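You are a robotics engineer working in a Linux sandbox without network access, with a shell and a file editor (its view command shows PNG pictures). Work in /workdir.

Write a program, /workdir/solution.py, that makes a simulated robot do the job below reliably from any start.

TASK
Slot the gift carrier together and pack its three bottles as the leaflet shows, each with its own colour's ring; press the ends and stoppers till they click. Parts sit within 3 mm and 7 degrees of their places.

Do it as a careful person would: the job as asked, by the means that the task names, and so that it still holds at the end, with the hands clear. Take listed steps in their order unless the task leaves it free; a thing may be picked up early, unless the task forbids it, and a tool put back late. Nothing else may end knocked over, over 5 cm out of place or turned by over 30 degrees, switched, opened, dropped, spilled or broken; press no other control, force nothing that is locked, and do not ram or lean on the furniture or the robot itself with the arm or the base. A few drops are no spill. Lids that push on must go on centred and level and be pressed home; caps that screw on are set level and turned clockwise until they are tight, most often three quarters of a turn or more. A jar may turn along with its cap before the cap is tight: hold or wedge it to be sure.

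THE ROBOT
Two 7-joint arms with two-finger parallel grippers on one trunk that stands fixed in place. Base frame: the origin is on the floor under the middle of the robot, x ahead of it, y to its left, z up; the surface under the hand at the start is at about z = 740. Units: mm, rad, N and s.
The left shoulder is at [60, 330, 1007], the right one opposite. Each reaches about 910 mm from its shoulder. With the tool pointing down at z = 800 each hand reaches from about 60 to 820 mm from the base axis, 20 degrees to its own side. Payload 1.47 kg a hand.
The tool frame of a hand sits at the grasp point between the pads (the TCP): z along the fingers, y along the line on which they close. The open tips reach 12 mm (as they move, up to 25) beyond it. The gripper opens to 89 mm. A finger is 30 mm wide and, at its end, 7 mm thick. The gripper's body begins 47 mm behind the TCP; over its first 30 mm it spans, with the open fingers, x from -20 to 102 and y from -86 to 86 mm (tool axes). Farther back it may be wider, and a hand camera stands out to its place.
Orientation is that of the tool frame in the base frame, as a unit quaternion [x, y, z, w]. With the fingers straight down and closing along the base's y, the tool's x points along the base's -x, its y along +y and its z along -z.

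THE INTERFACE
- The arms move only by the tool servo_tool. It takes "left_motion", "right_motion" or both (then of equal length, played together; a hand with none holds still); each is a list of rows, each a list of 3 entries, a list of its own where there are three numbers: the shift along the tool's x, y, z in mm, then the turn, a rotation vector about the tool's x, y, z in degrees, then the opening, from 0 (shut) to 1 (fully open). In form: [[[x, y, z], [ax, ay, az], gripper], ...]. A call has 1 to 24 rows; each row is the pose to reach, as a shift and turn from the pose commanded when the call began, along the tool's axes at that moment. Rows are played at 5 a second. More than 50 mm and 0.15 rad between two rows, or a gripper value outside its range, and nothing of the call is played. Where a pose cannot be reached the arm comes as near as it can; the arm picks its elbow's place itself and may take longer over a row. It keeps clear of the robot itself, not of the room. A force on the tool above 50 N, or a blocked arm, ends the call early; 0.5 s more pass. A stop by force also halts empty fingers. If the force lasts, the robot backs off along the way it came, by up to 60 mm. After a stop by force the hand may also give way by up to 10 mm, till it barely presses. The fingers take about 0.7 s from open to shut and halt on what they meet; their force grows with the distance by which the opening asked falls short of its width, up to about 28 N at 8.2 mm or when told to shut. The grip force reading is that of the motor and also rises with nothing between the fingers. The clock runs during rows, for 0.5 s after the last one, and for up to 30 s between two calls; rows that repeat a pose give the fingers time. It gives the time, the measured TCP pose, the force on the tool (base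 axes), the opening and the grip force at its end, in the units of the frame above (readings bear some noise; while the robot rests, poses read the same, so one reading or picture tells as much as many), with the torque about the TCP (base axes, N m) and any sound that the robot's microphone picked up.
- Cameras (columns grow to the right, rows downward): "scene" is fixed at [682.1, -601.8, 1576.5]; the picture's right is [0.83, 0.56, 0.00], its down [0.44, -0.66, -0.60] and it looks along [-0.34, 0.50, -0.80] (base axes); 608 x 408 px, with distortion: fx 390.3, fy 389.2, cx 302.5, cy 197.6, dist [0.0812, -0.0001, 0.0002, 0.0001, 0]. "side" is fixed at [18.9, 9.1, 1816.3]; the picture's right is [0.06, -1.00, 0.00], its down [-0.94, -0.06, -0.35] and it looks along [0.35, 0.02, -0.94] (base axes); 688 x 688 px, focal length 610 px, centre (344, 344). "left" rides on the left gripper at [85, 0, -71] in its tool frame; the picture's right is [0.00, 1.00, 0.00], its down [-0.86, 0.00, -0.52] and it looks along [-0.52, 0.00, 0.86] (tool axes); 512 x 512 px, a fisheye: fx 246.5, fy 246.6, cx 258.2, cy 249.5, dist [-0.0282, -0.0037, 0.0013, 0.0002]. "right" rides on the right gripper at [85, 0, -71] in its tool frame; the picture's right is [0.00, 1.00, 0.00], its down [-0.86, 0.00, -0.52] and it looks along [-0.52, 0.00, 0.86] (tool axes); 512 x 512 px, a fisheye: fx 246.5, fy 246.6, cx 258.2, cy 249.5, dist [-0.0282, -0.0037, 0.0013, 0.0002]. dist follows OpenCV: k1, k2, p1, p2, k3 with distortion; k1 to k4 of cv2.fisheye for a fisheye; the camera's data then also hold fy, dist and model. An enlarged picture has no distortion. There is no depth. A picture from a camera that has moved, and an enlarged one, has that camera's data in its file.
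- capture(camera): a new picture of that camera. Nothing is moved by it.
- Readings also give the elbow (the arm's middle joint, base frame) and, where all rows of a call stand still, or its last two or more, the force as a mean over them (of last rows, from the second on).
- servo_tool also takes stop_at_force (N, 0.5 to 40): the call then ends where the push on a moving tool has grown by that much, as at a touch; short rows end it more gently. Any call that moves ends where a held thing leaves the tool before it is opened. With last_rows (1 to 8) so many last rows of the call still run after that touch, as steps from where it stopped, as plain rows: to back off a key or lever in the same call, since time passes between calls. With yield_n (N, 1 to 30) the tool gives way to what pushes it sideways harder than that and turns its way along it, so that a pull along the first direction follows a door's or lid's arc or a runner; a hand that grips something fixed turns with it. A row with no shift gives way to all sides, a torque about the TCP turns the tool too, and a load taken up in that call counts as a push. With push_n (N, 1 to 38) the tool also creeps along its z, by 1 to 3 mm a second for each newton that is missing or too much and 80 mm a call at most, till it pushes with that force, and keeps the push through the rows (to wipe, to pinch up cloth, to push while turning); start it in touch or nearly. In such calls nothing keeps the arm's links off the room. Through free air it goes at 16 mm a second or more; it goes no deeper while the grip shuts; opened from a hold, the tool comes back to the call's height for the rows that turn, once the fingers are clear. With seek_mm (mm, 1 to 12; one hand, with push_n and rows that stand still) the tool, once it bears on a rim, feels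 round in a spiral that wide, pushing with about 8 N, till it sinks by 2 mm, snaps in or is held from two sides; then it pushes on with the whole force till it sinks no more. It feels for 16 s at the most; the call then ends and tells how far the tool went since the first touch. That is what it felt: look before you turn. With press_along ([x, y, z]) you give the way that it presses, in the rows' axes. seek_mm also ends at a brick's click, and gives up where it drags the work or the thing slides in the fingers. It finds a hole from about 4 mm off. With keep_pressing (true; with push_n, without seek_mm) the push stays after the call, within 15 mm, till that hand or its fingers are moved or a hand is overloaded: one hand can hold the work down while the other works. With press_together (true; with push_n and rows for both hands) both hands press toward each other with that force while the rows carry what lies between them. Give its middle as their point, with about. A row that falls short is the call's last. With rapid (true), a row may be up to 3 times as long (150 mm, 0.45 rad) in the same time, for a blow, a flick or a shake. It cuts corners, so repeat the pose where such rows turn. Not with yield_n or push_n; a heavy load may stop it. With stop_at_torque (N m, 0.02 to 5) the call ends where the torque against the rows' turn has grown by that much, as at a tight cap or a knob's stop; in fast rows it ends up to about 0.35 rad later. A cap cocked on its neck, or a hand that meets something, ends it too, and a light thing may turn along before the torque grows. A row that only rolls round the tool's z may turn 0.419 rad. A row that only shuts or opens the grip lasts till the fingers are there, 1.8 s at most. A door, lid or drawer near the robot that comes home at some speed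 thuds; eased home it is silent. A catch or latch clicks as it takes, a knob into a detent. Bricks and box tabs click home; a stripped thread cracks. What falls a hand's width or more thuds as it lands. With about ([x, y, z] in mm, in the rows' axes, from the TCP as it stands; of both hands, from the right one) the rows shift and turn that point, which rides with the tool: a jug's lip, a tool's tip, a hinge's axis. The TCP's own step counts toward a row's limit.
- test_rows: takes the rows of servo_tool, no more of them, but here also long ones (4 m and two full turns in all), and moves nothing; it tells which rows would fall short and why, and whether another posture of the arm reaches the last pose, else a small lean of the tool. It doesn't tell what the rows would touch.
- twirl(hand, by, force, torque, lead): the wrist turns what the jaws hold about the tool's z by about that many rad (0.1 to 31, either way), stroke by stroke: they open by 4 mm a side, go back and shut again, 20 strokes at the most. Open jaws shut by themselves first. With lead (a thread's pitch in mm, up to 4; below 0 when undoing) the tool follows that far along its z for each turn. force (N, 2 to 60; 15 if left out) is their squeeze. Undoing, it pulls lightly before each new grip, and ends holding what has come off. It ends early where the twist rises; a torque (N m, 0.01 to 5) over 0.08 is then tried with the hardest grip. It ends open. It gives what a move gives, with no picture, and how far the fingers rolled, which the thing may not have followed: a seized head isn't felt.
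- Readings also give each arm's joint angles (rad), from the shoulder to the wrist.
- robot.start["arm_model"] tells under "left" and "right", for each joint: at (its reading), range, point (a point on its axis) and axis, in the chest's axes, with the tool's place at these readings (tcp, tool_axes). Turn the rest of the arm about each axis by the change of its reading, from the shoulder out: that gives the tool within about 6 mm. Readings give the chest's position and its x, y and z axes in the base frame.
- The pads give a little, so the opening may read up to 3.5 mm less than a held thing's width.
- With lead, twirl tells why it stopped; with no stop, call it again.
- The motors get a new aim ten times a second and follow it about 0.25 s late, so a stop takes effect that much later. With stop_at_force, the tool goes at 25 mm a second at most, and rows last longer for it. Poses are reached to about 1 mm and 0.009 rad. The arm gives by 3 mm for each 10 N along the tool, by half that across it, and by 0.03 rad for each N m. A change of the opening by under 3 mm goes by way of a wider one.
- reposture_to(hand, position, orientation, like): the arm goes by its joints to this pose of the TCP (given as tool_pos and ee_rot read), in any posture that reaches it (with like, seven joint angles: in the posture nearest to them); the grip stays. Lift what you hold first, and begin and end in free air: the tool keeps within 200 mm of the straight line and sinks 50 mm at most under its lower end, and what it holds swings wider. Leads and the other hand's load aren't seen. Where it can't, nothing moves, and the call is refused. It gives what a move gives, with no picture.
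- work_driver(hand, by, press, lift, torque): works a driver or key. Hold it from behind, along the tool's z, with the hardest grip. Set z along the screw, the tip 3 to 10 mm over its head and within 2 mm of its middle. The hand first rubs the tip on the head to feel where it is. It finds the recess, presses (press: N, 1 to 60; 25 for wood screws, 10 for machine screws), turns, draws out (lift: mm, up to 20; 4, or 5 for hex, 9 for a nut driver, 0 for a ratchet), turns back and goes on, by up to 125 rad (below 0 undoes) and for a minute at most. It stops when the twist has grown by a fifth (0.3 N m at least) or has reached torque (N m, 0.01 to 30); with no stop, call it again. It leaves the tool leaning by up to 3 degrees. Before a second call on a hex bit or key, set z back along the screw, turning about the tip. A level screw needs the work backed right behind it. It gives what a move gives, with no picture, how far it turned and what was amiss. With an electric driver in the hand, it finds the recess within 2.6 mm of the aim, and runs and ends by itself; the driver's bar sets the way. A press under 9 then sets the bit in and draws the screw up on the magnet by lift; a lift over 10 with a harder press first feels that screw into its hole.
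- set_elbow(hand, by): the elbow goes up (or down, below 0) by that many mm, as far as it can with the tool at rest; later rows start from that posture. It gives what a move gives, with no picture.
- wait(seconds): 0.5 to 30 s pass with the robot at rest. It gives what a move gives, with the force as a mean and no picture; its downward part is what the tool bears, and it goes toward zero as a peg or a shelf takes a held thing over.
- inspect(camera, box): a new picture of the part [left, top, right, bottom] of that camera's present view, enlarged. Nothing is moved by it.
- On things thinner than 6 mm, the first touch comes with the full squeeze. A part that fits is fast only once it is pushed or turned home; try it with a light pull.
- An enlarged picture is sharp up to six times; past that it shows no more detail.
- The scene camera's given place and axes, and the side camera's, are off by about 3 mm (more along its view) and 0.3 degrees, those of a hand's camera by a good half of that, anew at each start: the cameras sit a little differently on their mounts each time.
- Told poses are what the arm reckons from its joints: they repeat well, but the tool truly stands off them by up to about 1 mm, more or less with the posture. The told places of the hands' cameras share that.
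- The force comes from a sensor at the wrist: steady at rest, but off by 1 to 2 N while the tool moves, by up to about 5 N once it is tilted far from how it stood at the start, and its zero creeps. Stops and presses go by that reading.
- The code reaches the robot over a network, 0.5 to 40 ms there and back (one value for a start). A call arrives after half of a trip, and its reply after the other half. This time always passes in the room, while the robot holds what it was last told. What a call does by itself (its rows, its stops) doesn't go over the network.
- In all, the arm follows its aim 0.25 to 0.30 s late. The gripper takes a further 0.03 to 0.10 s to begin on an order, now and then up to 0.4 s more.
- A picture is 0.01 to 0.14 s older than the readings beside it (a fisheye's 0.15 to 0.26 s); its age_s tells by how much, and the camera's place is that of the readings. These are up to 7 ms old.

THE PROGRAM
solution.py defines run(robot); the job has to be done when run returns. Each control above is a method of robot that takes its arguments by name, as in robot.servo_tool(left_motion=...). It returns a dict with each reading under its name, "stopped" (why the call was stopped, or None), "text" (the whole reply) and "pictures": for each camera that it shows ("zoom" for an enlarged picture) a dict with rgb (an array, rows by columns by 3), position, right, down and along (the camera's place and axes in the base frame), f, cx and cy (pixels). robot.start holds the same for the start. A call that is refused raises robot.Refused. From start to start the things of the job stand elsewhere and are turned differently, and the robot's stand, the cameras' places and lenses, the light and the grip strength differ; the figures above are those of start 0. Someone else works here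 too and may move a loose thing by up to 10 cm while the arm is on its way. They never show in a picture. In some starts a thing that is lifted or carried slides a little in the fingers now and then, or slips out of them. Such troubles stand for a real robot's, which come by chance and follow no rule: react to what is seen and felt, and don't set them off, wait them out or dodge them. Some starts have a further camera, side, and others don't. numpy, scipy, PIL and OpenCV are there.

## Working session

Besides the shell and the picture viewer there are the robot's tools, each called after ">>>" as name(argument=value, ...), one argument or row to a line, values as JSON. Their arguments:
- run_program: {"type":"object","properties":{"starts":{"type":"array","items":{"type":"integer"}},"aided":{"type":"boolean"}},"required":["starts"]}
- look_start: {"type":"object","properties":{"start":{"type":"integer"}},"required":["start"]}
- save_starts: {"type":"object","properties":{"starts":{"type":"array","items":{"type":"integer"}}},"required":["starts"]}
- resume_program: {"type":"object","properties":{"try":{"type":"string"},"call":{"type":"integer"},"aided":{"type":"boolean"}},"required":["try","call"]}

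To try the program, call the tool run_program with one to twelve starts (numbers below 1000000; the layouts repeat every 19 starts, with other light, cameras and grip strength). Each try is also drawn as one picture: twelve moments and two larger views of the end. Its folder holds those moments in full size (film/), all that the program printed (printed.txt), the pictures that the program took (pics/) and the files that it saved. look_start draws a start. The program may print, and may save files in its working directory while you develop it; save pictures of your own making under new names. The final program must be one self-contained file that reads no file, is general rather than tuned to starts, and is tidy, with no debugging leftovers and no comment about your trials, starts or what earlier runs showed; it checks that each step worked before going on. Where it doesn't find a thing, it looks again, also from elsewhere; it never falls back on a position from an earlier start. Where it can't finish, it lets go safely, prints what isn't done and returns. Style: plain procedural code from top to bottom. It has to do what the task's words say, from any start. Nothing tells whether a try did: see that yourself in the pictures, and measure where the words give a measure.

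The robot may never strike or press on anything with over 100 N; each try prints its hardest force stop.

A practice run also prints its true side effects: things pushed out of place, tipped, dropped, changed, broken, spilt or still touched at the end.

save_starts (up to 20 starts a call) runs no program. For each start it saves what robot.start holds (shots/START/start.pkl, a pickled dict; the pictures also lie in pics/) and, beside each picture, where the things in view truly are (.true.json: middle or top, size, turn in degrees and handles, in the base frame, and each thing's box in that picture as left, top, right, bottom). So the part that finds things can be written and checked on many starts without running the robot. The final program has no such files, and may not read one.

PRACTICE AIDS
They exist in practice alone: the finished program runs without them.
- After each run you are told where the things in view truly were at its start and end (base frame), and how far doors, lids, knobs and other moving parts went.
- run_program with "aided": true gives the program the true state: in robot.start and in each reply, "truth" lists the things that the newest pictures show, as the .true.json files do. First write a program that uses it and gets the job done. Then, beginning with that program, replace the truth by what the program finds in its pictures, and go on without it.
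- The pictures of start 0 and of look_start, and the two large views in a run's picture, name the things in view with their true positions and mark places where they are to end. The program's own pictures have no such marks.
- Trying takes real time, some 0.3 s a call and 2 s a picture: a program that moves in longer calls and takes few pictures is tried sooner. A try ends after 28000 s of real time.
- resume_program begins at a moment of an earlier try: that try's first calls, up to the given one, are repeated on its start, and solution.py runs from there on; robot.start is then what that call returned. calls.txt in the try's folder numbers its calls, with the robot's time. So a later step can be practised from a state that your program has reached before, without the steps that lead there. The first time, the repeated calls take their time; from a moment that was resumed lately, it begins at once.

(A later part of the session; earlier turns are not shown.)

View /workdir/v/a.png

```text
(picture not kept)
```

```bash
cd /workdir && cat src/c_find.py | grep -v '#dev$'; sed -n '/^def true_camera/,$p' src/e_move.py | tail -n +20 | grep -v '#dev$'
```

```text
# ---------------------------------------------------------------- finding the things

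KIT = [("end", "light", 79, 100, 0), ("end", "light", 79, 52, 0), ("divider", "dark", 79, 4, 0),
       ("divider", "dark", 79, -42, 0), ("side", "light", -76, 0, 90), ("side", "light", -121, 0, 90)]
WANTED = ([("floor", "dark", 1)] + [("bottle", colour, 1) for colour in BOTTLE_ORDER]
          + [("ring", colour, 1) for colour in BOTTLE_ORDER]
          + [("stopper", "dark", 3), ("peg", "green", 2), ("end", "light", 2), ("side", "light", 2),
             ("divider", "dark", 2), ("bar", "dark", 1)])
ROUND = ("bottle", "ring", "stopper", "peg")
ASKEW = np.array([0.6, 0.6, 1.3, 0.8, 0.8, 0.6])
LEAST_SCORE = {"floor": 2.3, "bottle": 1.85, "ring": 2.0, "stopper": 2.35, "peg": 2.0, "end": 2.1, "side": 2.3,
               "divider": 2.4, "bar": 2.3}


def of_kind(things, kind, colour=None):
    return [thing for thing in things if thing["kind"] == kind and colour in (None, thing["colour"])]


def without_trays(things):
    return [thing for thing in things if "tray" not in thing["kind"]]


def table_extent(views):
    """Near, far, right and left edge of the table top."""
    area, gap = (0, 1300, -1000, 1000), 5.0
    share = cv2.blur(plane_maps(views, area, TABLE, "table", gap)[0][0], (3, 3)) > 0.3
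    _, labels, stats, _ = cv2.connectedComponentsWithStats(share.astype(np.uint8))
    share = np.isin(labels, 1 + np.flatnonzero(stats[1:, 4] > 0.15 * stats[1:, 4].max()))
    xs, ys = np.flatnonzero(share.sum(1) > 30), np.flatnonzero(share.sum(0) > 30)
    return np.array([area[0] + gap * xs[0], area[0] + gap * xs[-1], area[2] + gap * ys[0], area[2] + gap * ys[-1]])


def ground_under(things, point):
    for tray_ in of_kind(things, "parts tray") + of_kind(things, "bottle tray"):
        if (np.abs(carry(inverse(tray_["pose"]), point)[:2]) < [146, 127]).all():
            return TRAY_FLOOR
    return TABLE


def stand_on_ground(thing, things):
    thing["pose"] = standing(*thing["pose"][:2, 3], ground_under(things, thing["pose"][:3, 3]), yaw_of(thing["pose"]))


def settle(thing, things, slack=0.0):
    """Lifts a thing out of the ground; lays a fallen one flat on it if it nearly is."""
    ground = ground_under(things, middle_of(thing)[0])
    if fallen(thing):
        frame = thing["pose"] @ inverse(LIES[thing["kind"]])
        flat = standing(*frame[:2, 3], ground, yaw_of(frame)) @ LIES[thing["kind"]]
        if np.abs(carry(flat - thing["pose"], SHAPES[thing["kind"]]["edges"][:, :3])[:, 2]).max() < 2.5:
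            thing["pose"] = flat
    lowest = carry(thing["pose"], SHAPES[thing["kind"]]["edges"][:, :3])[:, 2].min()
    thing["pose"] = shift(z=max(0.0, ground - slack - lowest)) @ thing["pose"]


def find_leaflet(views, area):
    for score, pose in search(views, "leaflet", "paper", area, [TABLE], np.arange(-40, 41, 2), 1):
        leaflet = new_thing("leaflet", "paper", pose @ shift(-20) @ LEAFLET_LEAN)
        if score + measure([leaflet], views, [], (6, 6, 2, 0.5, 1, 2)) > 1.1:
            return [leaflet]
    return []


def find_trays(views, area, things):
    """Both trays, and the plates that stand in the holders of one of them."""
    places = search(views, "parts tray", "grey", area, [TABLE], np.arange(-30, 31, 2), 12)
    trials = []
    for score, pose in places:
        group = [new_thing("parts tray", "grey", pose)]
        group += [new_thing(kind, colour, pose @ standing(x, y, 6, yaw)) for kind, colour, x, y, yaw in KIT]
        if score > 0.55 and all(np.abs(pose - trial[1][0]["pose"])[:2, 3].max() > 12 for trial in trials):
            trials.append((measure(group, views, things + group, (8, 8, 0.5, 0.1, 0.1, 2)), group))
    found = []
    if trials and max(trial[0] for trial in trials) > 0.3:
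        group = max(trials, key=lambda trial: trial[0])[1]
        found = group[:1] + [plate_ for plate_ in group[1:]
                             if measure([plate_], views, things + group, (1, 1, 0.5, 0.2, 0.2, 0.5)) > 0.3]
    for score, pose in places:
        if score > 0.6 and all(np.abs(pose - tray_["pose"])[:2, 3].max() > 230 for tray_ in found[:1]):
            found.append(new_thing("bottle tray", "grey", pose))
            measure(found[-1:], views, things + found, (5, 3, 0.5, 0.1, 0.1, 1))
            break
    return found


def overlaps(thing, other):
    points = carry(thing["pose"], SHAPES[thing["kind"]]["edges"][:, :3])
    points = carry(inverse(other["pose"]), points + 0.3 * (middle_of(thing)[0] - points))
    solids = SHAPES[other["kind"]]["solids"]
    offsets = np.abs(points[:, None] - solids[:, :3])
    offsets[..., 0] = np.where(solids[:, 6] > 0, np.hypot(offsets[..., 0], offsets[..., 1]), offsets[..., 0])
    return (offsets < solids[:, 3:6]).all(2).any(1).mean() > 0.25


def plainness(thing, views, things, spread, frame=None):
    return 2 * measure([thing], views, things, spread, frame) + colour_share(thing, views, things)


def standing_guesses(views, kind, colour, area, things, count):
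    yaws = [0] if kind in ROUND else np.arange(0, 180, {"floor": 3, "end": 6, "divider": 5}.get(kind, 2))
    bases = {"bar": [TABLE + 2, TABLE + 14], "floor": [TABLE]}.get(kind, [TABLE + 3])
    for score, pose in search(views, kind, colour, area, bases, yaws, count + (2 if kind in ROUND else 6)):
        thing = new_thing(kind, colour, pose)
        if kind == "bar":
            spread = (3, 3, 5, 1, 1.5, 1.5)
        else:
            stand_on_ground(thing, things)
            spread = (3, 3, 1.5, 0.1, 0.1, 0.1 if kind in ROUND else 2)
        yield score + plainness(thing, views, things, spread), thing


def fallen_guesses(views, kind, colour, area, things, count):
    yaws = np.arange(0, 180, 10 if kind in ROUND else 3)
    spread = (3, 3, 4, 4, 0.1, 8) if kind in ROUND else (3, 3, 5, 1, 1.5, 1.5)
    for score, pose in search(views, "fallen " + kind, colour, area, [TABLE + 2, TABLE + 14], yaws, count + 5):
        for frame in (pose, pose @ turn(z=180)):
            thing = new_thing(kind, colour, frame @ LIES[kind])
            yield score + plainness(thing, views, things, spread, frame) - 0.35 * (kind in ROUND), thing


def tumbled_fit(views, kind, colour, things, pose):
    """Measures such a thing from the pose; a fallen one comes back with its y axis up."""
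    thing = new_thing(kind, colour, pose)
    for size in (5.0, 4.0, 2.0):
        score = plainness(thing, views, things, size * ASKEW, shift(*middle_of(thing)[0]))
    if fallen(thing):
        spin = -np.degrees(np.arctan2(*thing["pose"][2, :2]))
        thing["pose"] = thing["pose"] @ turn(z=spin if kind in ROUND else 180 * round(spin / 180))
    return score + 0.5, thing


def tumbled_guesses(views, kind, colour, area, things):
    shape, centre, rng = SHAPES[kind], middle_of(new_thing(kind, colour, np.eye(4)))[0], np.random.default_rng(0)
    cloud = surface_points(shape["solids"] - [0, 0, 0, 2, 2, 2, 0], 8.0)
    cloud = (shape["patches"] * [0.85, 0.85, 1] if kind in ROUND else cloud) - centre
    starts = []
    for pose in search_any_way(views, cloud, colour, area, without_trays(things)):
        if len(starts) < 8 and all(np.abs((pose - other)[:3, 2:] * [40, 1]).sum() > 10 for other in starts):
            starts.append(pose)
    fits = [tumbled_fit(views, kind, colour, things, pose @ shift(*-centre)) for pose in starts]
    for hop in range(18):
        pose = max(fits, key=lambda fit: fit[0])[1]["pose"] @ shift(*centre)
        if hop % 7 == 4:
            pose = pose @ turn(x=90 if kind == "bar" else 180)
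        else:
            pose = shift(z=rng.normal() * 9) @ pose @ turn(*rng.normal(size=3) * 4)
        fits.append(tumbled_fit(views, kind, colour, things, pose @ shift(*-centre)))
    score, thing = max(fits, key=lambda fit: fit[0])
    if kind == "bar" and thing["pose"][2, 2] < -0.7:
        thing["pose"] = thing["pose"] @ shift(z=12) @ turn(x=180)
    yield score, thing


def find_kind(views, kind, colour, area, things, count, lost):
    """Up to that many things of the kind that are not yet among the things, the plainest first."""
    trials, found = list(standing_guesses(views, kind, colour, area, things, count)), []
    if kind == "bar" or lost and kind in ("stopper", "peg"):
        trials += fallen_guesses(views, kind, colour, area, things, count)
    if lost and kind in ("end", "side", "divider", "bar", "bottle"):
        trials += tumbled_guesses(views, kind, colour, area, things)
    if lost and kind == "ring":
        trials += [(score - 0.7, {**ring, "colour": colour, "face down": True})
                   for score, ring in standing_guesses(views, kind, "light", area, things, count)]
    least = LEAST_SCORE[kind] + 0.8 * (kind == "bar" and len(views) < 3)
    for score, thing in sorted(trials, key=lambda trial: -trial[0]):
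        settle(thing, things)
        if score > least and not any(overlaps(thing, other) for other in without_trays(things) + found):
            found.append(thing)
    return found[:count]


def missing_from(things):
    return [(kind, colour, count - len(of_kind(things, kind, colour))) for kind, colour, count in WANTED
            if len(of_kind(things, kind, colour)) < count]


def find_things(views, table, things, only=None, lost=False):
    """Adds to the things what they lack and the views show; lost ones may lie any way."""
    area = table + [4, -80, 10, -10]
    if not of_kind(things, "leaflet"):
        things += find_leaflet(views, area)
    for leaflet in of_kind(things, "leaflet"):
        views = [mask_out(view, SHAPES["leaflet"]["solids"], leaflet["pose"], 0) for view in views]
    if not only and not of_kind(things, "parts tray") + of_kind(things, "bottle tray"):
        things += find_trays(views, area, things)
    for kind, colour, count in missing_from(things):
        if only in (None, kind):
            things += find_kind(views, kind, colour, area, things, count, lost)
    return views


def search_table(cell, views, only=None, lost=False):
    """Finds what is missing in the views, and looks from further places while anything still is."""
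    near, _, right, left = cell["table"]
    for depth, heading, columns in ((None, 0, 0), (280, 0, 4), (130, 35, 5), (420, -35, 5)):
        for y in np.linspace(left - 270, right + 190, columns):
            views += look_down_at(cell, near + depth, y, heading)
        views[:] = [dict(view, pose=view["tool"] @ cell["mount"][view["hand"]]) for view in views]
        if views:
            find_things(views, cell["table"], cell["things"], only, lost or columns > 0)
        if not [lack for lack in missing_from(cell["things"]) if only in (None, lack[0])]:
            return True
    return False


def survey(cell):
    """Learns where the table and the things are, and how the cameras sit."""
    wide = []
    for hand in HANDS:
        move(cell, hand, at_height(cell["aim"][hand], max(cell["aim"][hand][2, 3], 1060)))
    for hand in HANDS:
        fly(cell, hand, tool_over((400, OUTWARD[hand] * 215, 1105), 0, 31))
        wide.append(view_of(cell, hand, call(cell, "capture", camera=hand)["pictures"][hand]))
        cell["lens"][hand] = wide[-1]
        wide[-1]["table"] = cell["tint"][hand] = table_colour(wide[-1:])
    near, _, right, left = cell["table"] = table_extent(wide)
    views = []
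    columns = np.linspace(left - 290, right + 210, 4)
    for column, depth in ((0, 120), (0, 380), (1, 380), (1, 120), (3, 120), (3, 380), (2, 380), (2, 120)):
        views += look_down_at(cell, near + depth, columns[column])
    for hand in HANDS:
        own = [view for view in views + wide if view["hand"] == hand]
        cell["tint"][hand] = table_colour(own)
        for view in own:
            view["table"] = cell["tint"][hand]
    find_things(views, cell["table"], cell["things"])
    if not missing_from(cell["things"]) or search_table(cell, views, "floor"):
        tall = [lack for lack in missing_from(cell["things"]) if lack[0] in ("end", "bottle")]
        cell["unseen"] = 965.0 if tall else 800.0
        for hand in HANDS[::-1]:
            views += true_camera(cell, hand, of_kind(cell["things"], "floor")[0])
    cell["things"], cell["unseen"] = of_kind(cell["things"], "leaflet"), 965.0
    complete = search_table(cell, views)
    cell["unseen"] = TABLE
    return complete


def new_cell(robot):
    cell = {"robot": robot, "reply": dict(robot.start), "things": [], "unseen": 1000.0, "clicked": False, "trued": [],
            "lens": {}, "tint": {}, "mount": dict.fromkeys(HANDS, MOUNT), "held": dict.fromkeys(HANDS),
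            "opening": dict.fromkeys(HANDS, 0.0), "parked": dict.fromkeys(HANDS, False),
            "steps": carrier_steps(), "tried": [], "rearranged": True, "clearings": 0}
    cell["aim"] = {hand: tool_pose(cell, hand) for hand in HANDS}
    cell["table"] = np.array([200.0, 890.0, -750.0, max(530.0, cell["aim"]["left"][1, 3] + 125)])
    return cell
```

```bash
cd /workdir && cat src/d_plan.py | grep -v '#dev$'
```

```text
# ---------------------------------------------------------------- room to move
# The room is a map of heights. Copy n of it has everything grown by n cells.

MAP_CORNER, MAP_SIZE = np.array([-200.0, -1000.0]), (750, 1000)
SKINS = {kind: surface_points(shape["solids"], 1.4) for kind, shape in SHAPES.items()}
LOADS = {kind: surface_points(shape["solids"], 12.0) for kind, shape in SHAPES.items()}
CRUISE = 915.0
FINGERS_DOWN = np.diag([1.0, -1.0, -1.0, 1.0])


def map_cells(points):
    return tuple(np.clip(np.round((points[..., :2] - MAP_CORNER) / GRID).astype(int), 0, np.array(MAP_SIZE) - 1).T)


def room_maps(cell, without=()):
    heights = np.full(MAP_SIZE, cell["unseen"], np.float32)
    for thing in cell["things"]:
        if thing["state"] != "held" and not any(thing is other for other in without):
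            points = carry(thing["pose"], SKINS[thing["kind"]])
            np.maximum.at(heights, map_cells(points), points[:, 2].astype(np.float32))
    back, left = map_cells(cell["table"][[1, 3]])
    heights[back:], heights[:, left:] = 3000, 3000
    for shoulder in SHOULDER.values():
        cv2.circle(heights, [int(index) for index in map_cells(shoulder)[::-1]], int(95 / GRID), 1150, -1)
    maps = [heights]
    for level in range(12):
        grown = cv2.dilate(maps[-1], cv2.getStructuringElement((cv2.MORPH_RECT, cv2.MORPH_CROSS)[level % 2], (3, 3)))
        maps.append(grown + np.float32(GRID / 4) * (grown > TRAY_FLOOR + 2))
    return np.array(maps)


def clearance(maps, points):
    rows, columns = map_cells(points)
    return GRID * ((points[:, 2] > maps[:, rows, columns]).all(1).sum() - 1)


@lru_cache(None)
def hand_points(*widths):
    solids = [hand_solids(width) for width in widths]
    points = np.concatenate([surface_points(solids[0][:6], 9.0)]
                            + [surface_points(each[[6, 7, 11, 12]], 4.0) for each in solids]
                            + [surface_points(each[[8, 9, 10, 13, 14, 15]], 8.0) for each in solids])
    return points[(points[:, 2] > -112) | (np.abs(points[:, 0]) > 30)]


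def tool_over(point, heading, tilt=0.0):
    """The tool with its camera toward the heading and its fingers leaning that way by the tilt."""
    return standing(*point, heading) @ turn(y=-tilt) @ FINGERS_DOWN


def bearing_from(hand, point):
    return np.degrees(np.arctan2(*(point[:2] - SHOULDER[hand][:2])[::-1]))


def arm_joints(hand, tool):
    """The wrist, the elbow at its highest, and how much farther the arm could stretch."""
    shoulder, fingers = SHOULDER[hand], tool[:3, 2]
    flange = tool[:3, 3] - 247 * fingers
    outward = (flange - shoulder) * [1, 1, 0]
    wrist = flange - 76 * unit(outward - outward @ fingers * fingers)
    span, line = np.linalg.norm(wrist - shoulder), unit(wrist - shoulder)
    along = (297.7 ** 2 - 351.2 ** 2 + span ** 2) / (2 * span)
    elbow = shoulder + along * line + np.sqrt(max(297.7 ** 2 - along ** 2, 0)) * unit(UP - line[2] * line)
    folded = min((wrist - shoulder) @ unit(outward) - 110, span - 120,
                 np.linalg.norm((flange - shoulder * [1, -1, 1])[:2]) - 270)
    return wrist, elbow, min(649 - span, folded)


def arm_points(hand, tool):
    wrist, elbow, _ = arm_joints(hand, tool)
    angles = np.arange(12) * np.pi / 6
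    sleeve = [(42 * np.cos(angle), 42 * np.sin(angle), z) for z in (-150, -200, -250) for angle in angles]
    outer = unit(np.cross(UP, wrist - SHOULDER[hand])) * OUTWARD[hand]
    parts, asides = np.meshgrid(np.linspace(0, 0.8, 10), [-55, -20, 20, 55, 90, 120])
    drops = np.where(np.abs(asides) < 30, 55, 35)
    forearm = wrist + parts[..., None] * (elbow - wrist) + asides[..., None] * outer - drops[..., None] * UP
    points = np.concatenate([carry(tool, sleeve), forearm.reshape(-1, 3)])
    return points[np.linalg.norm((points - SHOULDER[hand])[:, :2], axis=1) > 130]


def height_needed(maps, hand, tool, points):
    """How high the tool must be to pass here, with these points that ride with it."""
    points = np.concatenate([carry(tool, points), arm_points(hand, tool)])
    return tool[2, 3] + (maps[-1][map_cells(points)] + 14 - points[:, 2]).max()


def at_height(pose, height):
    return shift(z=height - pose[2, 3]) @ pose


def station_cost(maps, hand, tool, points):
    """How awkward it is to hold the tool there; infinite where it cannot be."""
    wrist, elbow, spare = arm_joints(hand, tool)
    roll = abs(wrap(yaw_of(tool) - bearing_from(hand, tool[:3, 3] - 247 * tool[:3, 2])))
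    if spare < 14 or roll > 152:
        return np.inf
    room, arm_room = clearance(maps, carry(tool, points)), clearance(maps, arm_points(hand, tool))
    if room < 2 or arm_room < 6:
        return np.inf
    bend = np.degrees(np.arccos(unit(wrist - elbow) @ tool[:3, 2]))
    crossing = max(0.0, -OUTWARD[hand] * tool[1, 3]) / 250
    return 10 / room + 30 / arm_room + 40 / spare + (roll / 150) ** 4 + max(0.0, 28 - bend) / 8 + crossing


def route(maps, hand, start, goal, points, roll=None, least=5):
    """Poses that lead from start to goal, over everything and round the shoulder; None if there are none."""
    ends = []
    for pose in (start, goal):
        bearing = bearing_from(hand, pose[:3, 3])
        ends.append(np.r_[bearing, np.linalg.norm((pose[:3, 3] - SHOULDER[hand])[:2]), pose[2, 3],
                          wrap(yaw_of(pose) - bearing), untwist(turn(z=-yaw_of(pose)) @ pose @ FINGERS_DOWN)[3:]])
    if roll is not None:
        ends[0][3] = roll + wrap(ends[0][3] - roll)
    change = ends[1] - ends[0]
    best = np.inf, None
    for pull, lateness in product((0, 70, -70, 150, -150, 250), (1, 3, 1 / 3)):
        length = np.linalg.norm((goal - start)[:2, 3]) * 1.2 + 3 * abs(pull) + 4 * np.abs(change[3:]).max()
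        poses = []
        for part in np.linspace(0, 1, int(length / 16) + 2):
            bearing, radius, height = ends[0][:3] + part * change[:3]
            turned = 1 - (1 - part) ** (1 / lateness) if lateness < 1 else part ** lateness
            radius -= pull * min(1.0, 4 * part, 4 * (1 - part))
            heading, *lean = ends[0][3:] + turned * change[3:]
            poses.append(standing(*SHOULDER[hand][:2], height, bearing) @ standing(radius, 0, 0, heading)
                         @ turn(*lean) @ FINGERS_DOWN)
        needs = np.array([max(pose[2, 3], height_needed(maps, hand, pose, points)) for pose in poses])
        needs = np.maximum(needs, np.maximum(np.r_[needs[1:], 0], np.r_[0, needs[:-1]]))
        needs = np.minimum(np.maximum.accumulate(needs), np.maximum.accumulate(needs[::-1])[::-1])
        lowest = max(pose[2, 3] - carry(pose, points)[:, 2].min() for pose in (start, goal))
        for cruise in (CRUISE + lowest, CRUISE + lowest - 70, 0):
            raised = [at_height(pose, max(height, cruise)) for pose, height in zip(poses, needs)]
            spare = min(arm_joints(hand, pose)[2] for pose in raised)
            if spare > 20:
                break
        cost = 60 / spare + needs.max() / 200 + abs(pull) / 150 + 0.3 * (lateness != 1)
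        if spare > least and cost < best[0]:
            best = cost, raised
        if spare > 40 and needs.max() < 1200:
            break
    return best[1]


# ---------------------------------------------------------------- grips and places
# A hold says how a thing sits in the fingers. A plan is a hold with a hand and its ways to pick and to put.

# For each kind: its width, the heights of the fingertips on it, and the places along it.
GRIPS = {"end": (9.0, [174.0], [0]), "side": (6.0, [24.0], [-23, -3]), "divider": (6.0, [24.0], [0]),
         "bottle": (26.0, [131.0], [0]), "ring": (46.0, [2.0, 7.5], [0]), "stopper": (27.5, [13.5], [0]),
         "peg": (13.0, [23.0], [0]), "bar": (16.0, [2.0, 7.0], [0, -45, 45, -90, 90])}
# For each kind as it lies fallen: its width, the hand's heading, the fingertips' heights and their places.
FALLEN_GRIPS = {"end": (44.0, 90, [1.5, 3.5], [(0, -13), (0, 10), (0, -30)]),
                "side": (50.0, 0, [1.3, 2.8], [(60, 0), (-60, 0)]),
                "divider": (52.0, 0, [1.3, 2.8], [(36, 0), (-36, 0)]),
                "bar": (12.0, 0, [6.0, 9.0], [(0, 0), (50, 0), (-50, 0), (100, 0), (-100, 0)]),
                "bottle": (54.0, 90, [13.0], [(0, 0), (0, 20)]),
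                "stopper": (17.6, 90, [6.0], [(0, 25.5)]), "peg": (6.0, 90, [2.0], [(0, 27)])}
TILTS = {0: 0.0, 14: 2.0, 27: 4.0, 38: 7.0, 50: 11.0, -14: 3.0, -27: 6.0}
# How far the bar's middle sticks out when its tip is clear of the carrier, and when the grip is changed.
BAR_CLEAR, BAR_HALFWAY = 234.0, 124.0


def grip_pose(kind, tips, along, tilt):
    """The tool in the thing's frame. A leaning finger's low corner stays near the same height."""
    corner = np.sign(tilt) * min(10.0, abs(tilt) / 2) * (kind in ("ring", "stopper", "peg", "bar"))
    tips += (15.5 - abs(corner)) * np.sin(np.radians(abs(tilt))) * (corner != 0) * 0.8
    return tool_over((along, 0, tips), 0, tilt) @ shift(corner, 0, -finger_reach(GRIPS[kind][0]))


def holds_for(kind, lying=False, alongs=None):
    if lying:
        (width, heading, heights, spots), turns = FALLEN_GRIPS[kind], [0]
        grips = [(inverse(LIES[kind]) @ tool_over((*spot, height), heading + flip) @ shift(z=-finger_reach(width)),
                  2 * (height - heights[0]) + np.hypot(*spot) / 50)
                 for height, spot, flip in product(heights, spots, (0, 180))]
    else:
        (width, heights, usual), turns = GRIPS[kind], range(0, 360, 15 if kind in ROUND else 180)
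        grips = [(grip_pose(kind, height, along, tilt), 3 * (height - heights[0]) + TILTS[tilt] + abs(along) / 100)
                 for height, tilt, along in product(heights, TILTS, alongs or usual)]
    return [{"kind": kind, "width": width, "grip": grip, "turns": turns, "cost": cost} for grip, cost in grips]


def loaded_points(hold):
    return np.concatenate([hand_points(hold["width"])[::3], carry(inverse(hold["grip"]), LOADS[hold["kind"]])])


def rise_cost(maps, hand, tool, points):
    spare = arm_joints(hand, at_height(tool, max(tool[2, 3] + 40, height_needed(maps, hand, tool, points))))[2]
    return 15 / spare if spare > 8 else np.inf


def cheapest(options):
    return min(options, key=lambda option: option[0], default=(np.inf, None))


def best_pick(maps, hand, thing, hold):
    width, options = hold["width"], []
    load = hand_points(width) if thing["state"] == "shown" else loaded_points(hold)
    for angle in hold["turns"]:
        tool = thing["pose"] @ turn(z=angle) @ hold["grip"]
        for gap, extra in ((16.0, 0.0), (8.0, 1.5)):
            cost = station_cost(maps, hand, tool, hand_points(width + gap, width)) + extra
            if cost < np.inf:
                options.append((cost + rise_cost(maps, hand, tool, load), {"turn": angle, "opening": width + gap}))
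    return cheapest(options)


def sliding_cost(maps, hand, home, start, stop, grip, fingers):
    """How awkward it is to slide the bar along through the ends, between two distances from its home."""
    return max(station_cost(maps, hand, home @ shift(out) @ grip, fingers) for out in np.linspace(start, stop, 5))


def best_place(maps, hand, hold, place):
    """A place holds the thing's pose there, the gate's offset from that, and heights to let go at."""
    grip, fingers, load, options = hold["grip"], hand_points(hold["width"] + 7), loaded_points(hold), []
    for angle in hold["turns"]:
        seat = place["pose"] @ turn(z=angle)
        gate = shift(*(place["pose"][:3, :3] @ place["gate"])) @ seat
        for tail in place.get("tails", []):
            gate = seat @ shift(BAR_CLEAR * tail)
            cost = sliding_cost(maps, hand, seat, BAR_CLEAR * tail, BAR_HALFWAY * tail, grip, fingers)
            if cost < np.inf and clearance(maps, carry(gate, LOADS["bar"])) >= 6:
                options.append((cost + rise_cost(maps, hand, gate @ grip, load), {"seat": seat, "gate": gate}))
        for drop in place["drops"]:
            cost = station_cost(maps, hand, shift(z=drop) @ seat @ grip, fingers) + (drop - place["drops"][0]) / 10
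            if cost < np.inf:
                cost += rise_cost(maps, hand, gate @ grip, load) + place.get("shun", np.zeros(3)) @ (seat @ grip)[:3, 0]
                options.append((cost, {"seat": seat, "gate": gate, "drop": drop}))
    return cheapest(options)


def plan_move(cell, thing, place, helper=None):
    """The least awkward way to take the thing to the place, or None. A helper is a hand that holds it up."""
    if fallen(thing) and not fallen(place):
        return None if "tails" in place else plan_handover(cell, thing, place)
    maps, options = room_maps(cell, [thing]), []
    pick_maps = room_maps(dict(cell, things=cell["things"] + [helper]), [thing]) if helper else maps
    place_maps = room_maps(cell, [thing] + place["beside"]) if place.get("beside") else maps
    hands = [hand for hand in HANDS if not helper or hand != helper["hand"]]
    for hold, hand in product(holds_for(thing["kind"], fallen(thing), place.get("alongs")), hands):
        if any(option["cost"] < hold["cost"] + 3.5 for option in options):
            continue
        cost, take = best_pick(pick_maps, hand, thing, hold)
        if cost < np.inf:
            more, put = best_place(place_maps, hand, hold, place)
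            failures = sum(plan["hand"] == hand and np.allclose(plan["grip"], hold["grip"]) for plan in cell["tried"])
            cost += hold["cost"] + more + 3 * max(0, failures - 1)
            if cost < np.inf:
                options.append(dict(hold, **take, **put, cost=cost, hand=hand))
    for plan in sorted(options, key=lambda option: option["cost"])[:8]:
        start = shift(z=30) @ thing["pose"] @ turn(z=plan["turn"]) @ plan["grip"]
        if route(maps, plan["hand"], start, plan["gate"] @ plan["grip"], loaded_points(plan), least=11):
            return plan
    return None


def showing_poses(maps, hand, hold):
    """Where a hand may be ready with a fallen thing, fingers down, and then show it upright to the other hand."""
    facing, load, options = turn(z=90 - 90 * OUTWARD[hand]), loaded_points(hold), []
    for x, y in product((390, 470), (0, 70, -70)):
        ready, shown = facing @ turn(x=90) @ hold["grip"], facing @ hold["grip"]
        ready[:3, 3], shown[:3, 3] = (x, y + 250 * OUTWARD[hand], CRUISE), (x, y, CRUISE)
        swing = [ready @ twist(part * untwist(inverse(ready) @ shown)) for part in np.linspace(0, 1, 7)]
        height = max(CRUISE + 30, max(height_needed(maps, hand, pose, load) for pose in swing) + 10)
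        ready, shown = at_height(ready, height), at_height(shown, height)
        options.append((station_cost(maps, hand, ready, load) + height / 60 + abs(y) / 100, ready, shown))
    return [poses for cost, *poses in sorted(options, key=lambda option: option[0])[:3] if cost < np.inf]


def plan_handover(cell, thing, place):
    """A plan for the hand that takes over a fallen thing, with the plan for its helper in it; or None."""
    maps, options = room_maps(cell, [thing]), []
    for hand, hold in product(HANDS, holds_for(thing["kind"], True)):
        cost, take = best_pick(maps, hand, thing, hold)
        if cost < np.inf:
            options.append(dict(hold, **take, cost=hold["cost"] + cost, hand=hand))
    for first in sorted(options, key=lambda option: option["cost"]):
        for ready, shown in showing_poses(maps, first["hand"], first):
            upright = dict(thing, pose=shown @ inverse(first["grip"]), state="shown")
            world = dict(cell, things=[upright if other is thing else other for other in cell["things"]])
            plan = plan_move(world, upright, place, dict(new_thing("hand", None, shown), hand=first["hand"]))
            if plan:
                return dict(plan, cost=plan["cost"] + first["cost"], helper=dict(first, ready=ready, shown=shown))
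    return None


def plan_turning(cell, ring):
    """The best upright hold on a ring, with each hand's swing from fingers down to facing the other; or None."""
    maps, options, swings = room_maps(cell, [ring]), [], {}
    for hand, hold in product(HANDS, holds_for("ring")):
        if hold["grip"][2, 2] < -0.999:
            cost, take = best_pick(maps, hand, ring, hold)
            options += [(hold["cost"] + cost, dict(hold, **take, hand=hand))] if take else []
    plan = cheapest(options)[1]
    if not plan:
        return None
    for hand, outward in OUTWARD.items():
        down = tool_over((0, 0, 0), -90 * outward * (hand == plan["hand"]))
        swings[hand] = [shift(430, (250 - 160 * part) * outward) @ turn(x=-90 * outward * part) @ down
                        for part in np.linspace(0, 1, 7)]
    height = max(height_needed(maps, hand, pose, hand_points(64.0)) for hand in HANDS for pose in swings[hand])
    lift = shift(z=max(CRUISE + 30, height + 10))
    return dict(plan, swings={hand: [lift @ pose for pose in swings[hand]] for hand in HANDS})


def sticks_out(bar, home):
    return carry(inverse(home) @ bar["pose"], (0, 0, 6))[0]


def plan_regrip(cell, bar, home):
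    """The best hold on the bar as it is in an end's hole, for sliding it half-way or from there home; or None."""
    maps, out, options = room_maps(cell, [bar]), sticks_out(bar, home), []
    outside = abs(out) > BAR_HALFWAY + 4
    alongs = [0, 30 * np.sign(out)] if outside else [-70, -62, -54, 54, 62, 70]
    for hand, hold, angle in product(HANDS, holds_for("bar", alongs=alongs), (0, 180)):
        grip = turn(z=angle) @ hold["grip"]
        blind = 2.0 * (grip[0, 0] * grip[0, 3] < 0)
        cost = hold["cost"] + blind + station_cost(maps, hand, bar["pose"] @ grip, hand_points(30.0, 16.0))
        if cost < cheapest(options)[0]:
            cost += sliding_cost(maps, hand, home, out, BAR_HALFWAY * np.sign(out) * outside, grip, hand_points(23.0))
        if cost < cheapest(options)[0]:
            options.append((cost, dict(hold, grip=grip, turn=0, opening=30.0, hand=hand)))
    return cheapest(options)[1]


def can_take(cell, thing):
    maps = room_maps(cell, [thing])
    return any(best_pick(maps, hand, thing, hold)[0] < np.inf
               for hold, hand in product(holds_for(thing["kind"], fallen(thing)), HANDS))


def can_place(cell, kind, place):
    maps = room_maps(cell, place.get("beside", []))
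    hands = HANDS[:1] if kind in ("end", "divider") else HANDS
    return any(best_place(maps, hand, hold, place)[0] < np.inf
               for hold, hand in product(holds_for(kind, False, place.get("alongs")), hands))


def room_on_ground(cell, maps, kind, pose):
    """The room round such a thing if it lay there; below zero where it could not."""
    points = carry(pose, LOADS[kind])
    ground = points[:, 2].min()
    points = points[points[:, 2] < ground + 30] * [1, 1, 0] + (ground + 2.5) * UP
    near, _, right, _ = cell["table"]
    if points[:, 0].min() < near + 8 or points[:, 1].min() < right + 8 or maps[0][map_cells(points)].min() < ground - 3:
        return -GRID
    return clearance(maps, points)


def distance_to_carrier(floor, points):
    return np.linalg.norm(np.maximum(np.abs(carry(inverse(floor["pose"]), points)[:, :2]) - [112, 46], 0), axis=1).min()


def free_spots(cell, thing, floors):
    """Poses in which to set the thing down as it is (the bar flat), away from the carrier, the handiest first."""
    kind, maps, spots = thing["kind"], room_maps(cell, [thing]), []
    near, _, right, left = cell["table"]
    lie = LIES[kind] if fallen(thing) and kind != "bar" else np.eye(4)
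    apart = 130 if kind == "bottle" else 75
    corners = [max(near + 40, 280), right + 40, 0], [720, left - 130, 360]
    for x, y, yaw in np.random.default_rng(0).uniform(*corners, (5000, 3)):
        pose = standing(x, y, ground_under(cell["things"], (x, y, 0)), yaw) @ lie
        room = room_on_ground(cell, maps, kind, pose)
        if room >= 16 and all(distance_to_carrier(floor, carry(pose, LOADS[kind])) > apart for floor in floors):
            spots.append((np.hypot(x - 480, 0.6 * y) + 12 * (24 - room), pose))
    chosen = []
    for _, pose in sorted(spots, key=lambda spot: spot[0]):
        if len(chosen) < 30 and all(np.linalg.norm((pose - other)[:2, 3]) > 35 for other in chosen):
            chosen.append(pose)
    return chosen


def carrier_steps():
    """Kind, colour and pose on the floor of each part, in the leaflet's order."""
    cells = dict(zip(BOTTLE_ORDER, (62.4, 0.0, -62.4)))
    outer_first = sorted(cells, key=lambda colour: -abs(cells[colour]))
    return ([("end", "light", standing(x, 0, 5, 90)) for x in (94.5, -94.5)]
            + [("side", "light", standing(0, y, 23.5)) for y in (31, -31)]
            + [("divider", "dark", standing(x, 0, 33.5, 90)) for x in (31.25, -31.25)]
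            + [("bottle", colour, standing(cells[colour], 0, 16)) for colour in outer_first]
            + [("ring", colour, standing(cells[colour], 0, 124)) for colour in cells]
            + [("stopper", "dark", standing(x, 0, 154)) for x in cells.values()]
            + [("bar", "dark", standing(0, 0, 192))]
            + [("peg", "green", standing(x, 0, 186)) for x in (106.6, -106.6)])


def place_on_carrier(things, kind, seat):
    floor = of_kind(things, "floor")[0]["pose"]
    inward = inverse(seat)[:3, :3] @ [-np.sign(seat[0, 3]), 0, 0]
    place = {"pose": floor @ seat, "gate": np.array([0.0, 0.0, 35.0]), "drops": [0.0]}
    if kind == "side":
        place["gate"] = np.array([0.0, 16 * np.sign(seat[1, 3]), 76.0])
    if kind == "divider":
        ends = [end for end in of_kind(things, "end") if end["state"] == "set"]
        place.update(gate=31 * inward + 62 * UP, beside=ends)
    if kind == "bottle":
        place["gate"] = 30 * inward + 95 * UP
    if kind == "ring":
        place.update(gate=8 * inward + 65 * UP, drops=[5.0, 12.0, 20.0])
    if kind == "bar":
        place.update(tails=[1, -1], alongs=[0, -30, 30], drops=[])
    if kind == "peg":
        place.update(gate=45 * UP - 8 * inward, drops=[9.0, 11.5], shun=floor[:3, :3] @ inward)
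    return place


def plan_step(cell, kind, colour, seat):
    """The best plan for a step, and the loose thing that it takes."""
    place = place_on_carrier(cell["things"], kind, seat)
    loose = [thing for thing in of_kind(cell["things"], kind, colour) if thing["state"] == "loose"]
    plans = [(plan_move(cell, thing, place), thing) for thing in loose]
    return min(plans, key=lambda option: option[0]["cost"] if option[0] else np.inf, default=(None, None))


def rehearse(cell):
    """Goes through the rest of the job in thought. Yields each step that has no plan: its world, thing and place."""
    world = dict(cell, things=[dict(thing, real=thing) for thing in cell["things"]])
    for kind, colour, seat in cell["steps"]:
        plan, thing = plan_step(world, kind, colour, seat)
        place = place_on_carrier(world["things"], kind, seat)
        if thing and not plan:
            yield world, thing, place
        if thing:
            thing.update(pose=place["pose"], state="set")
```

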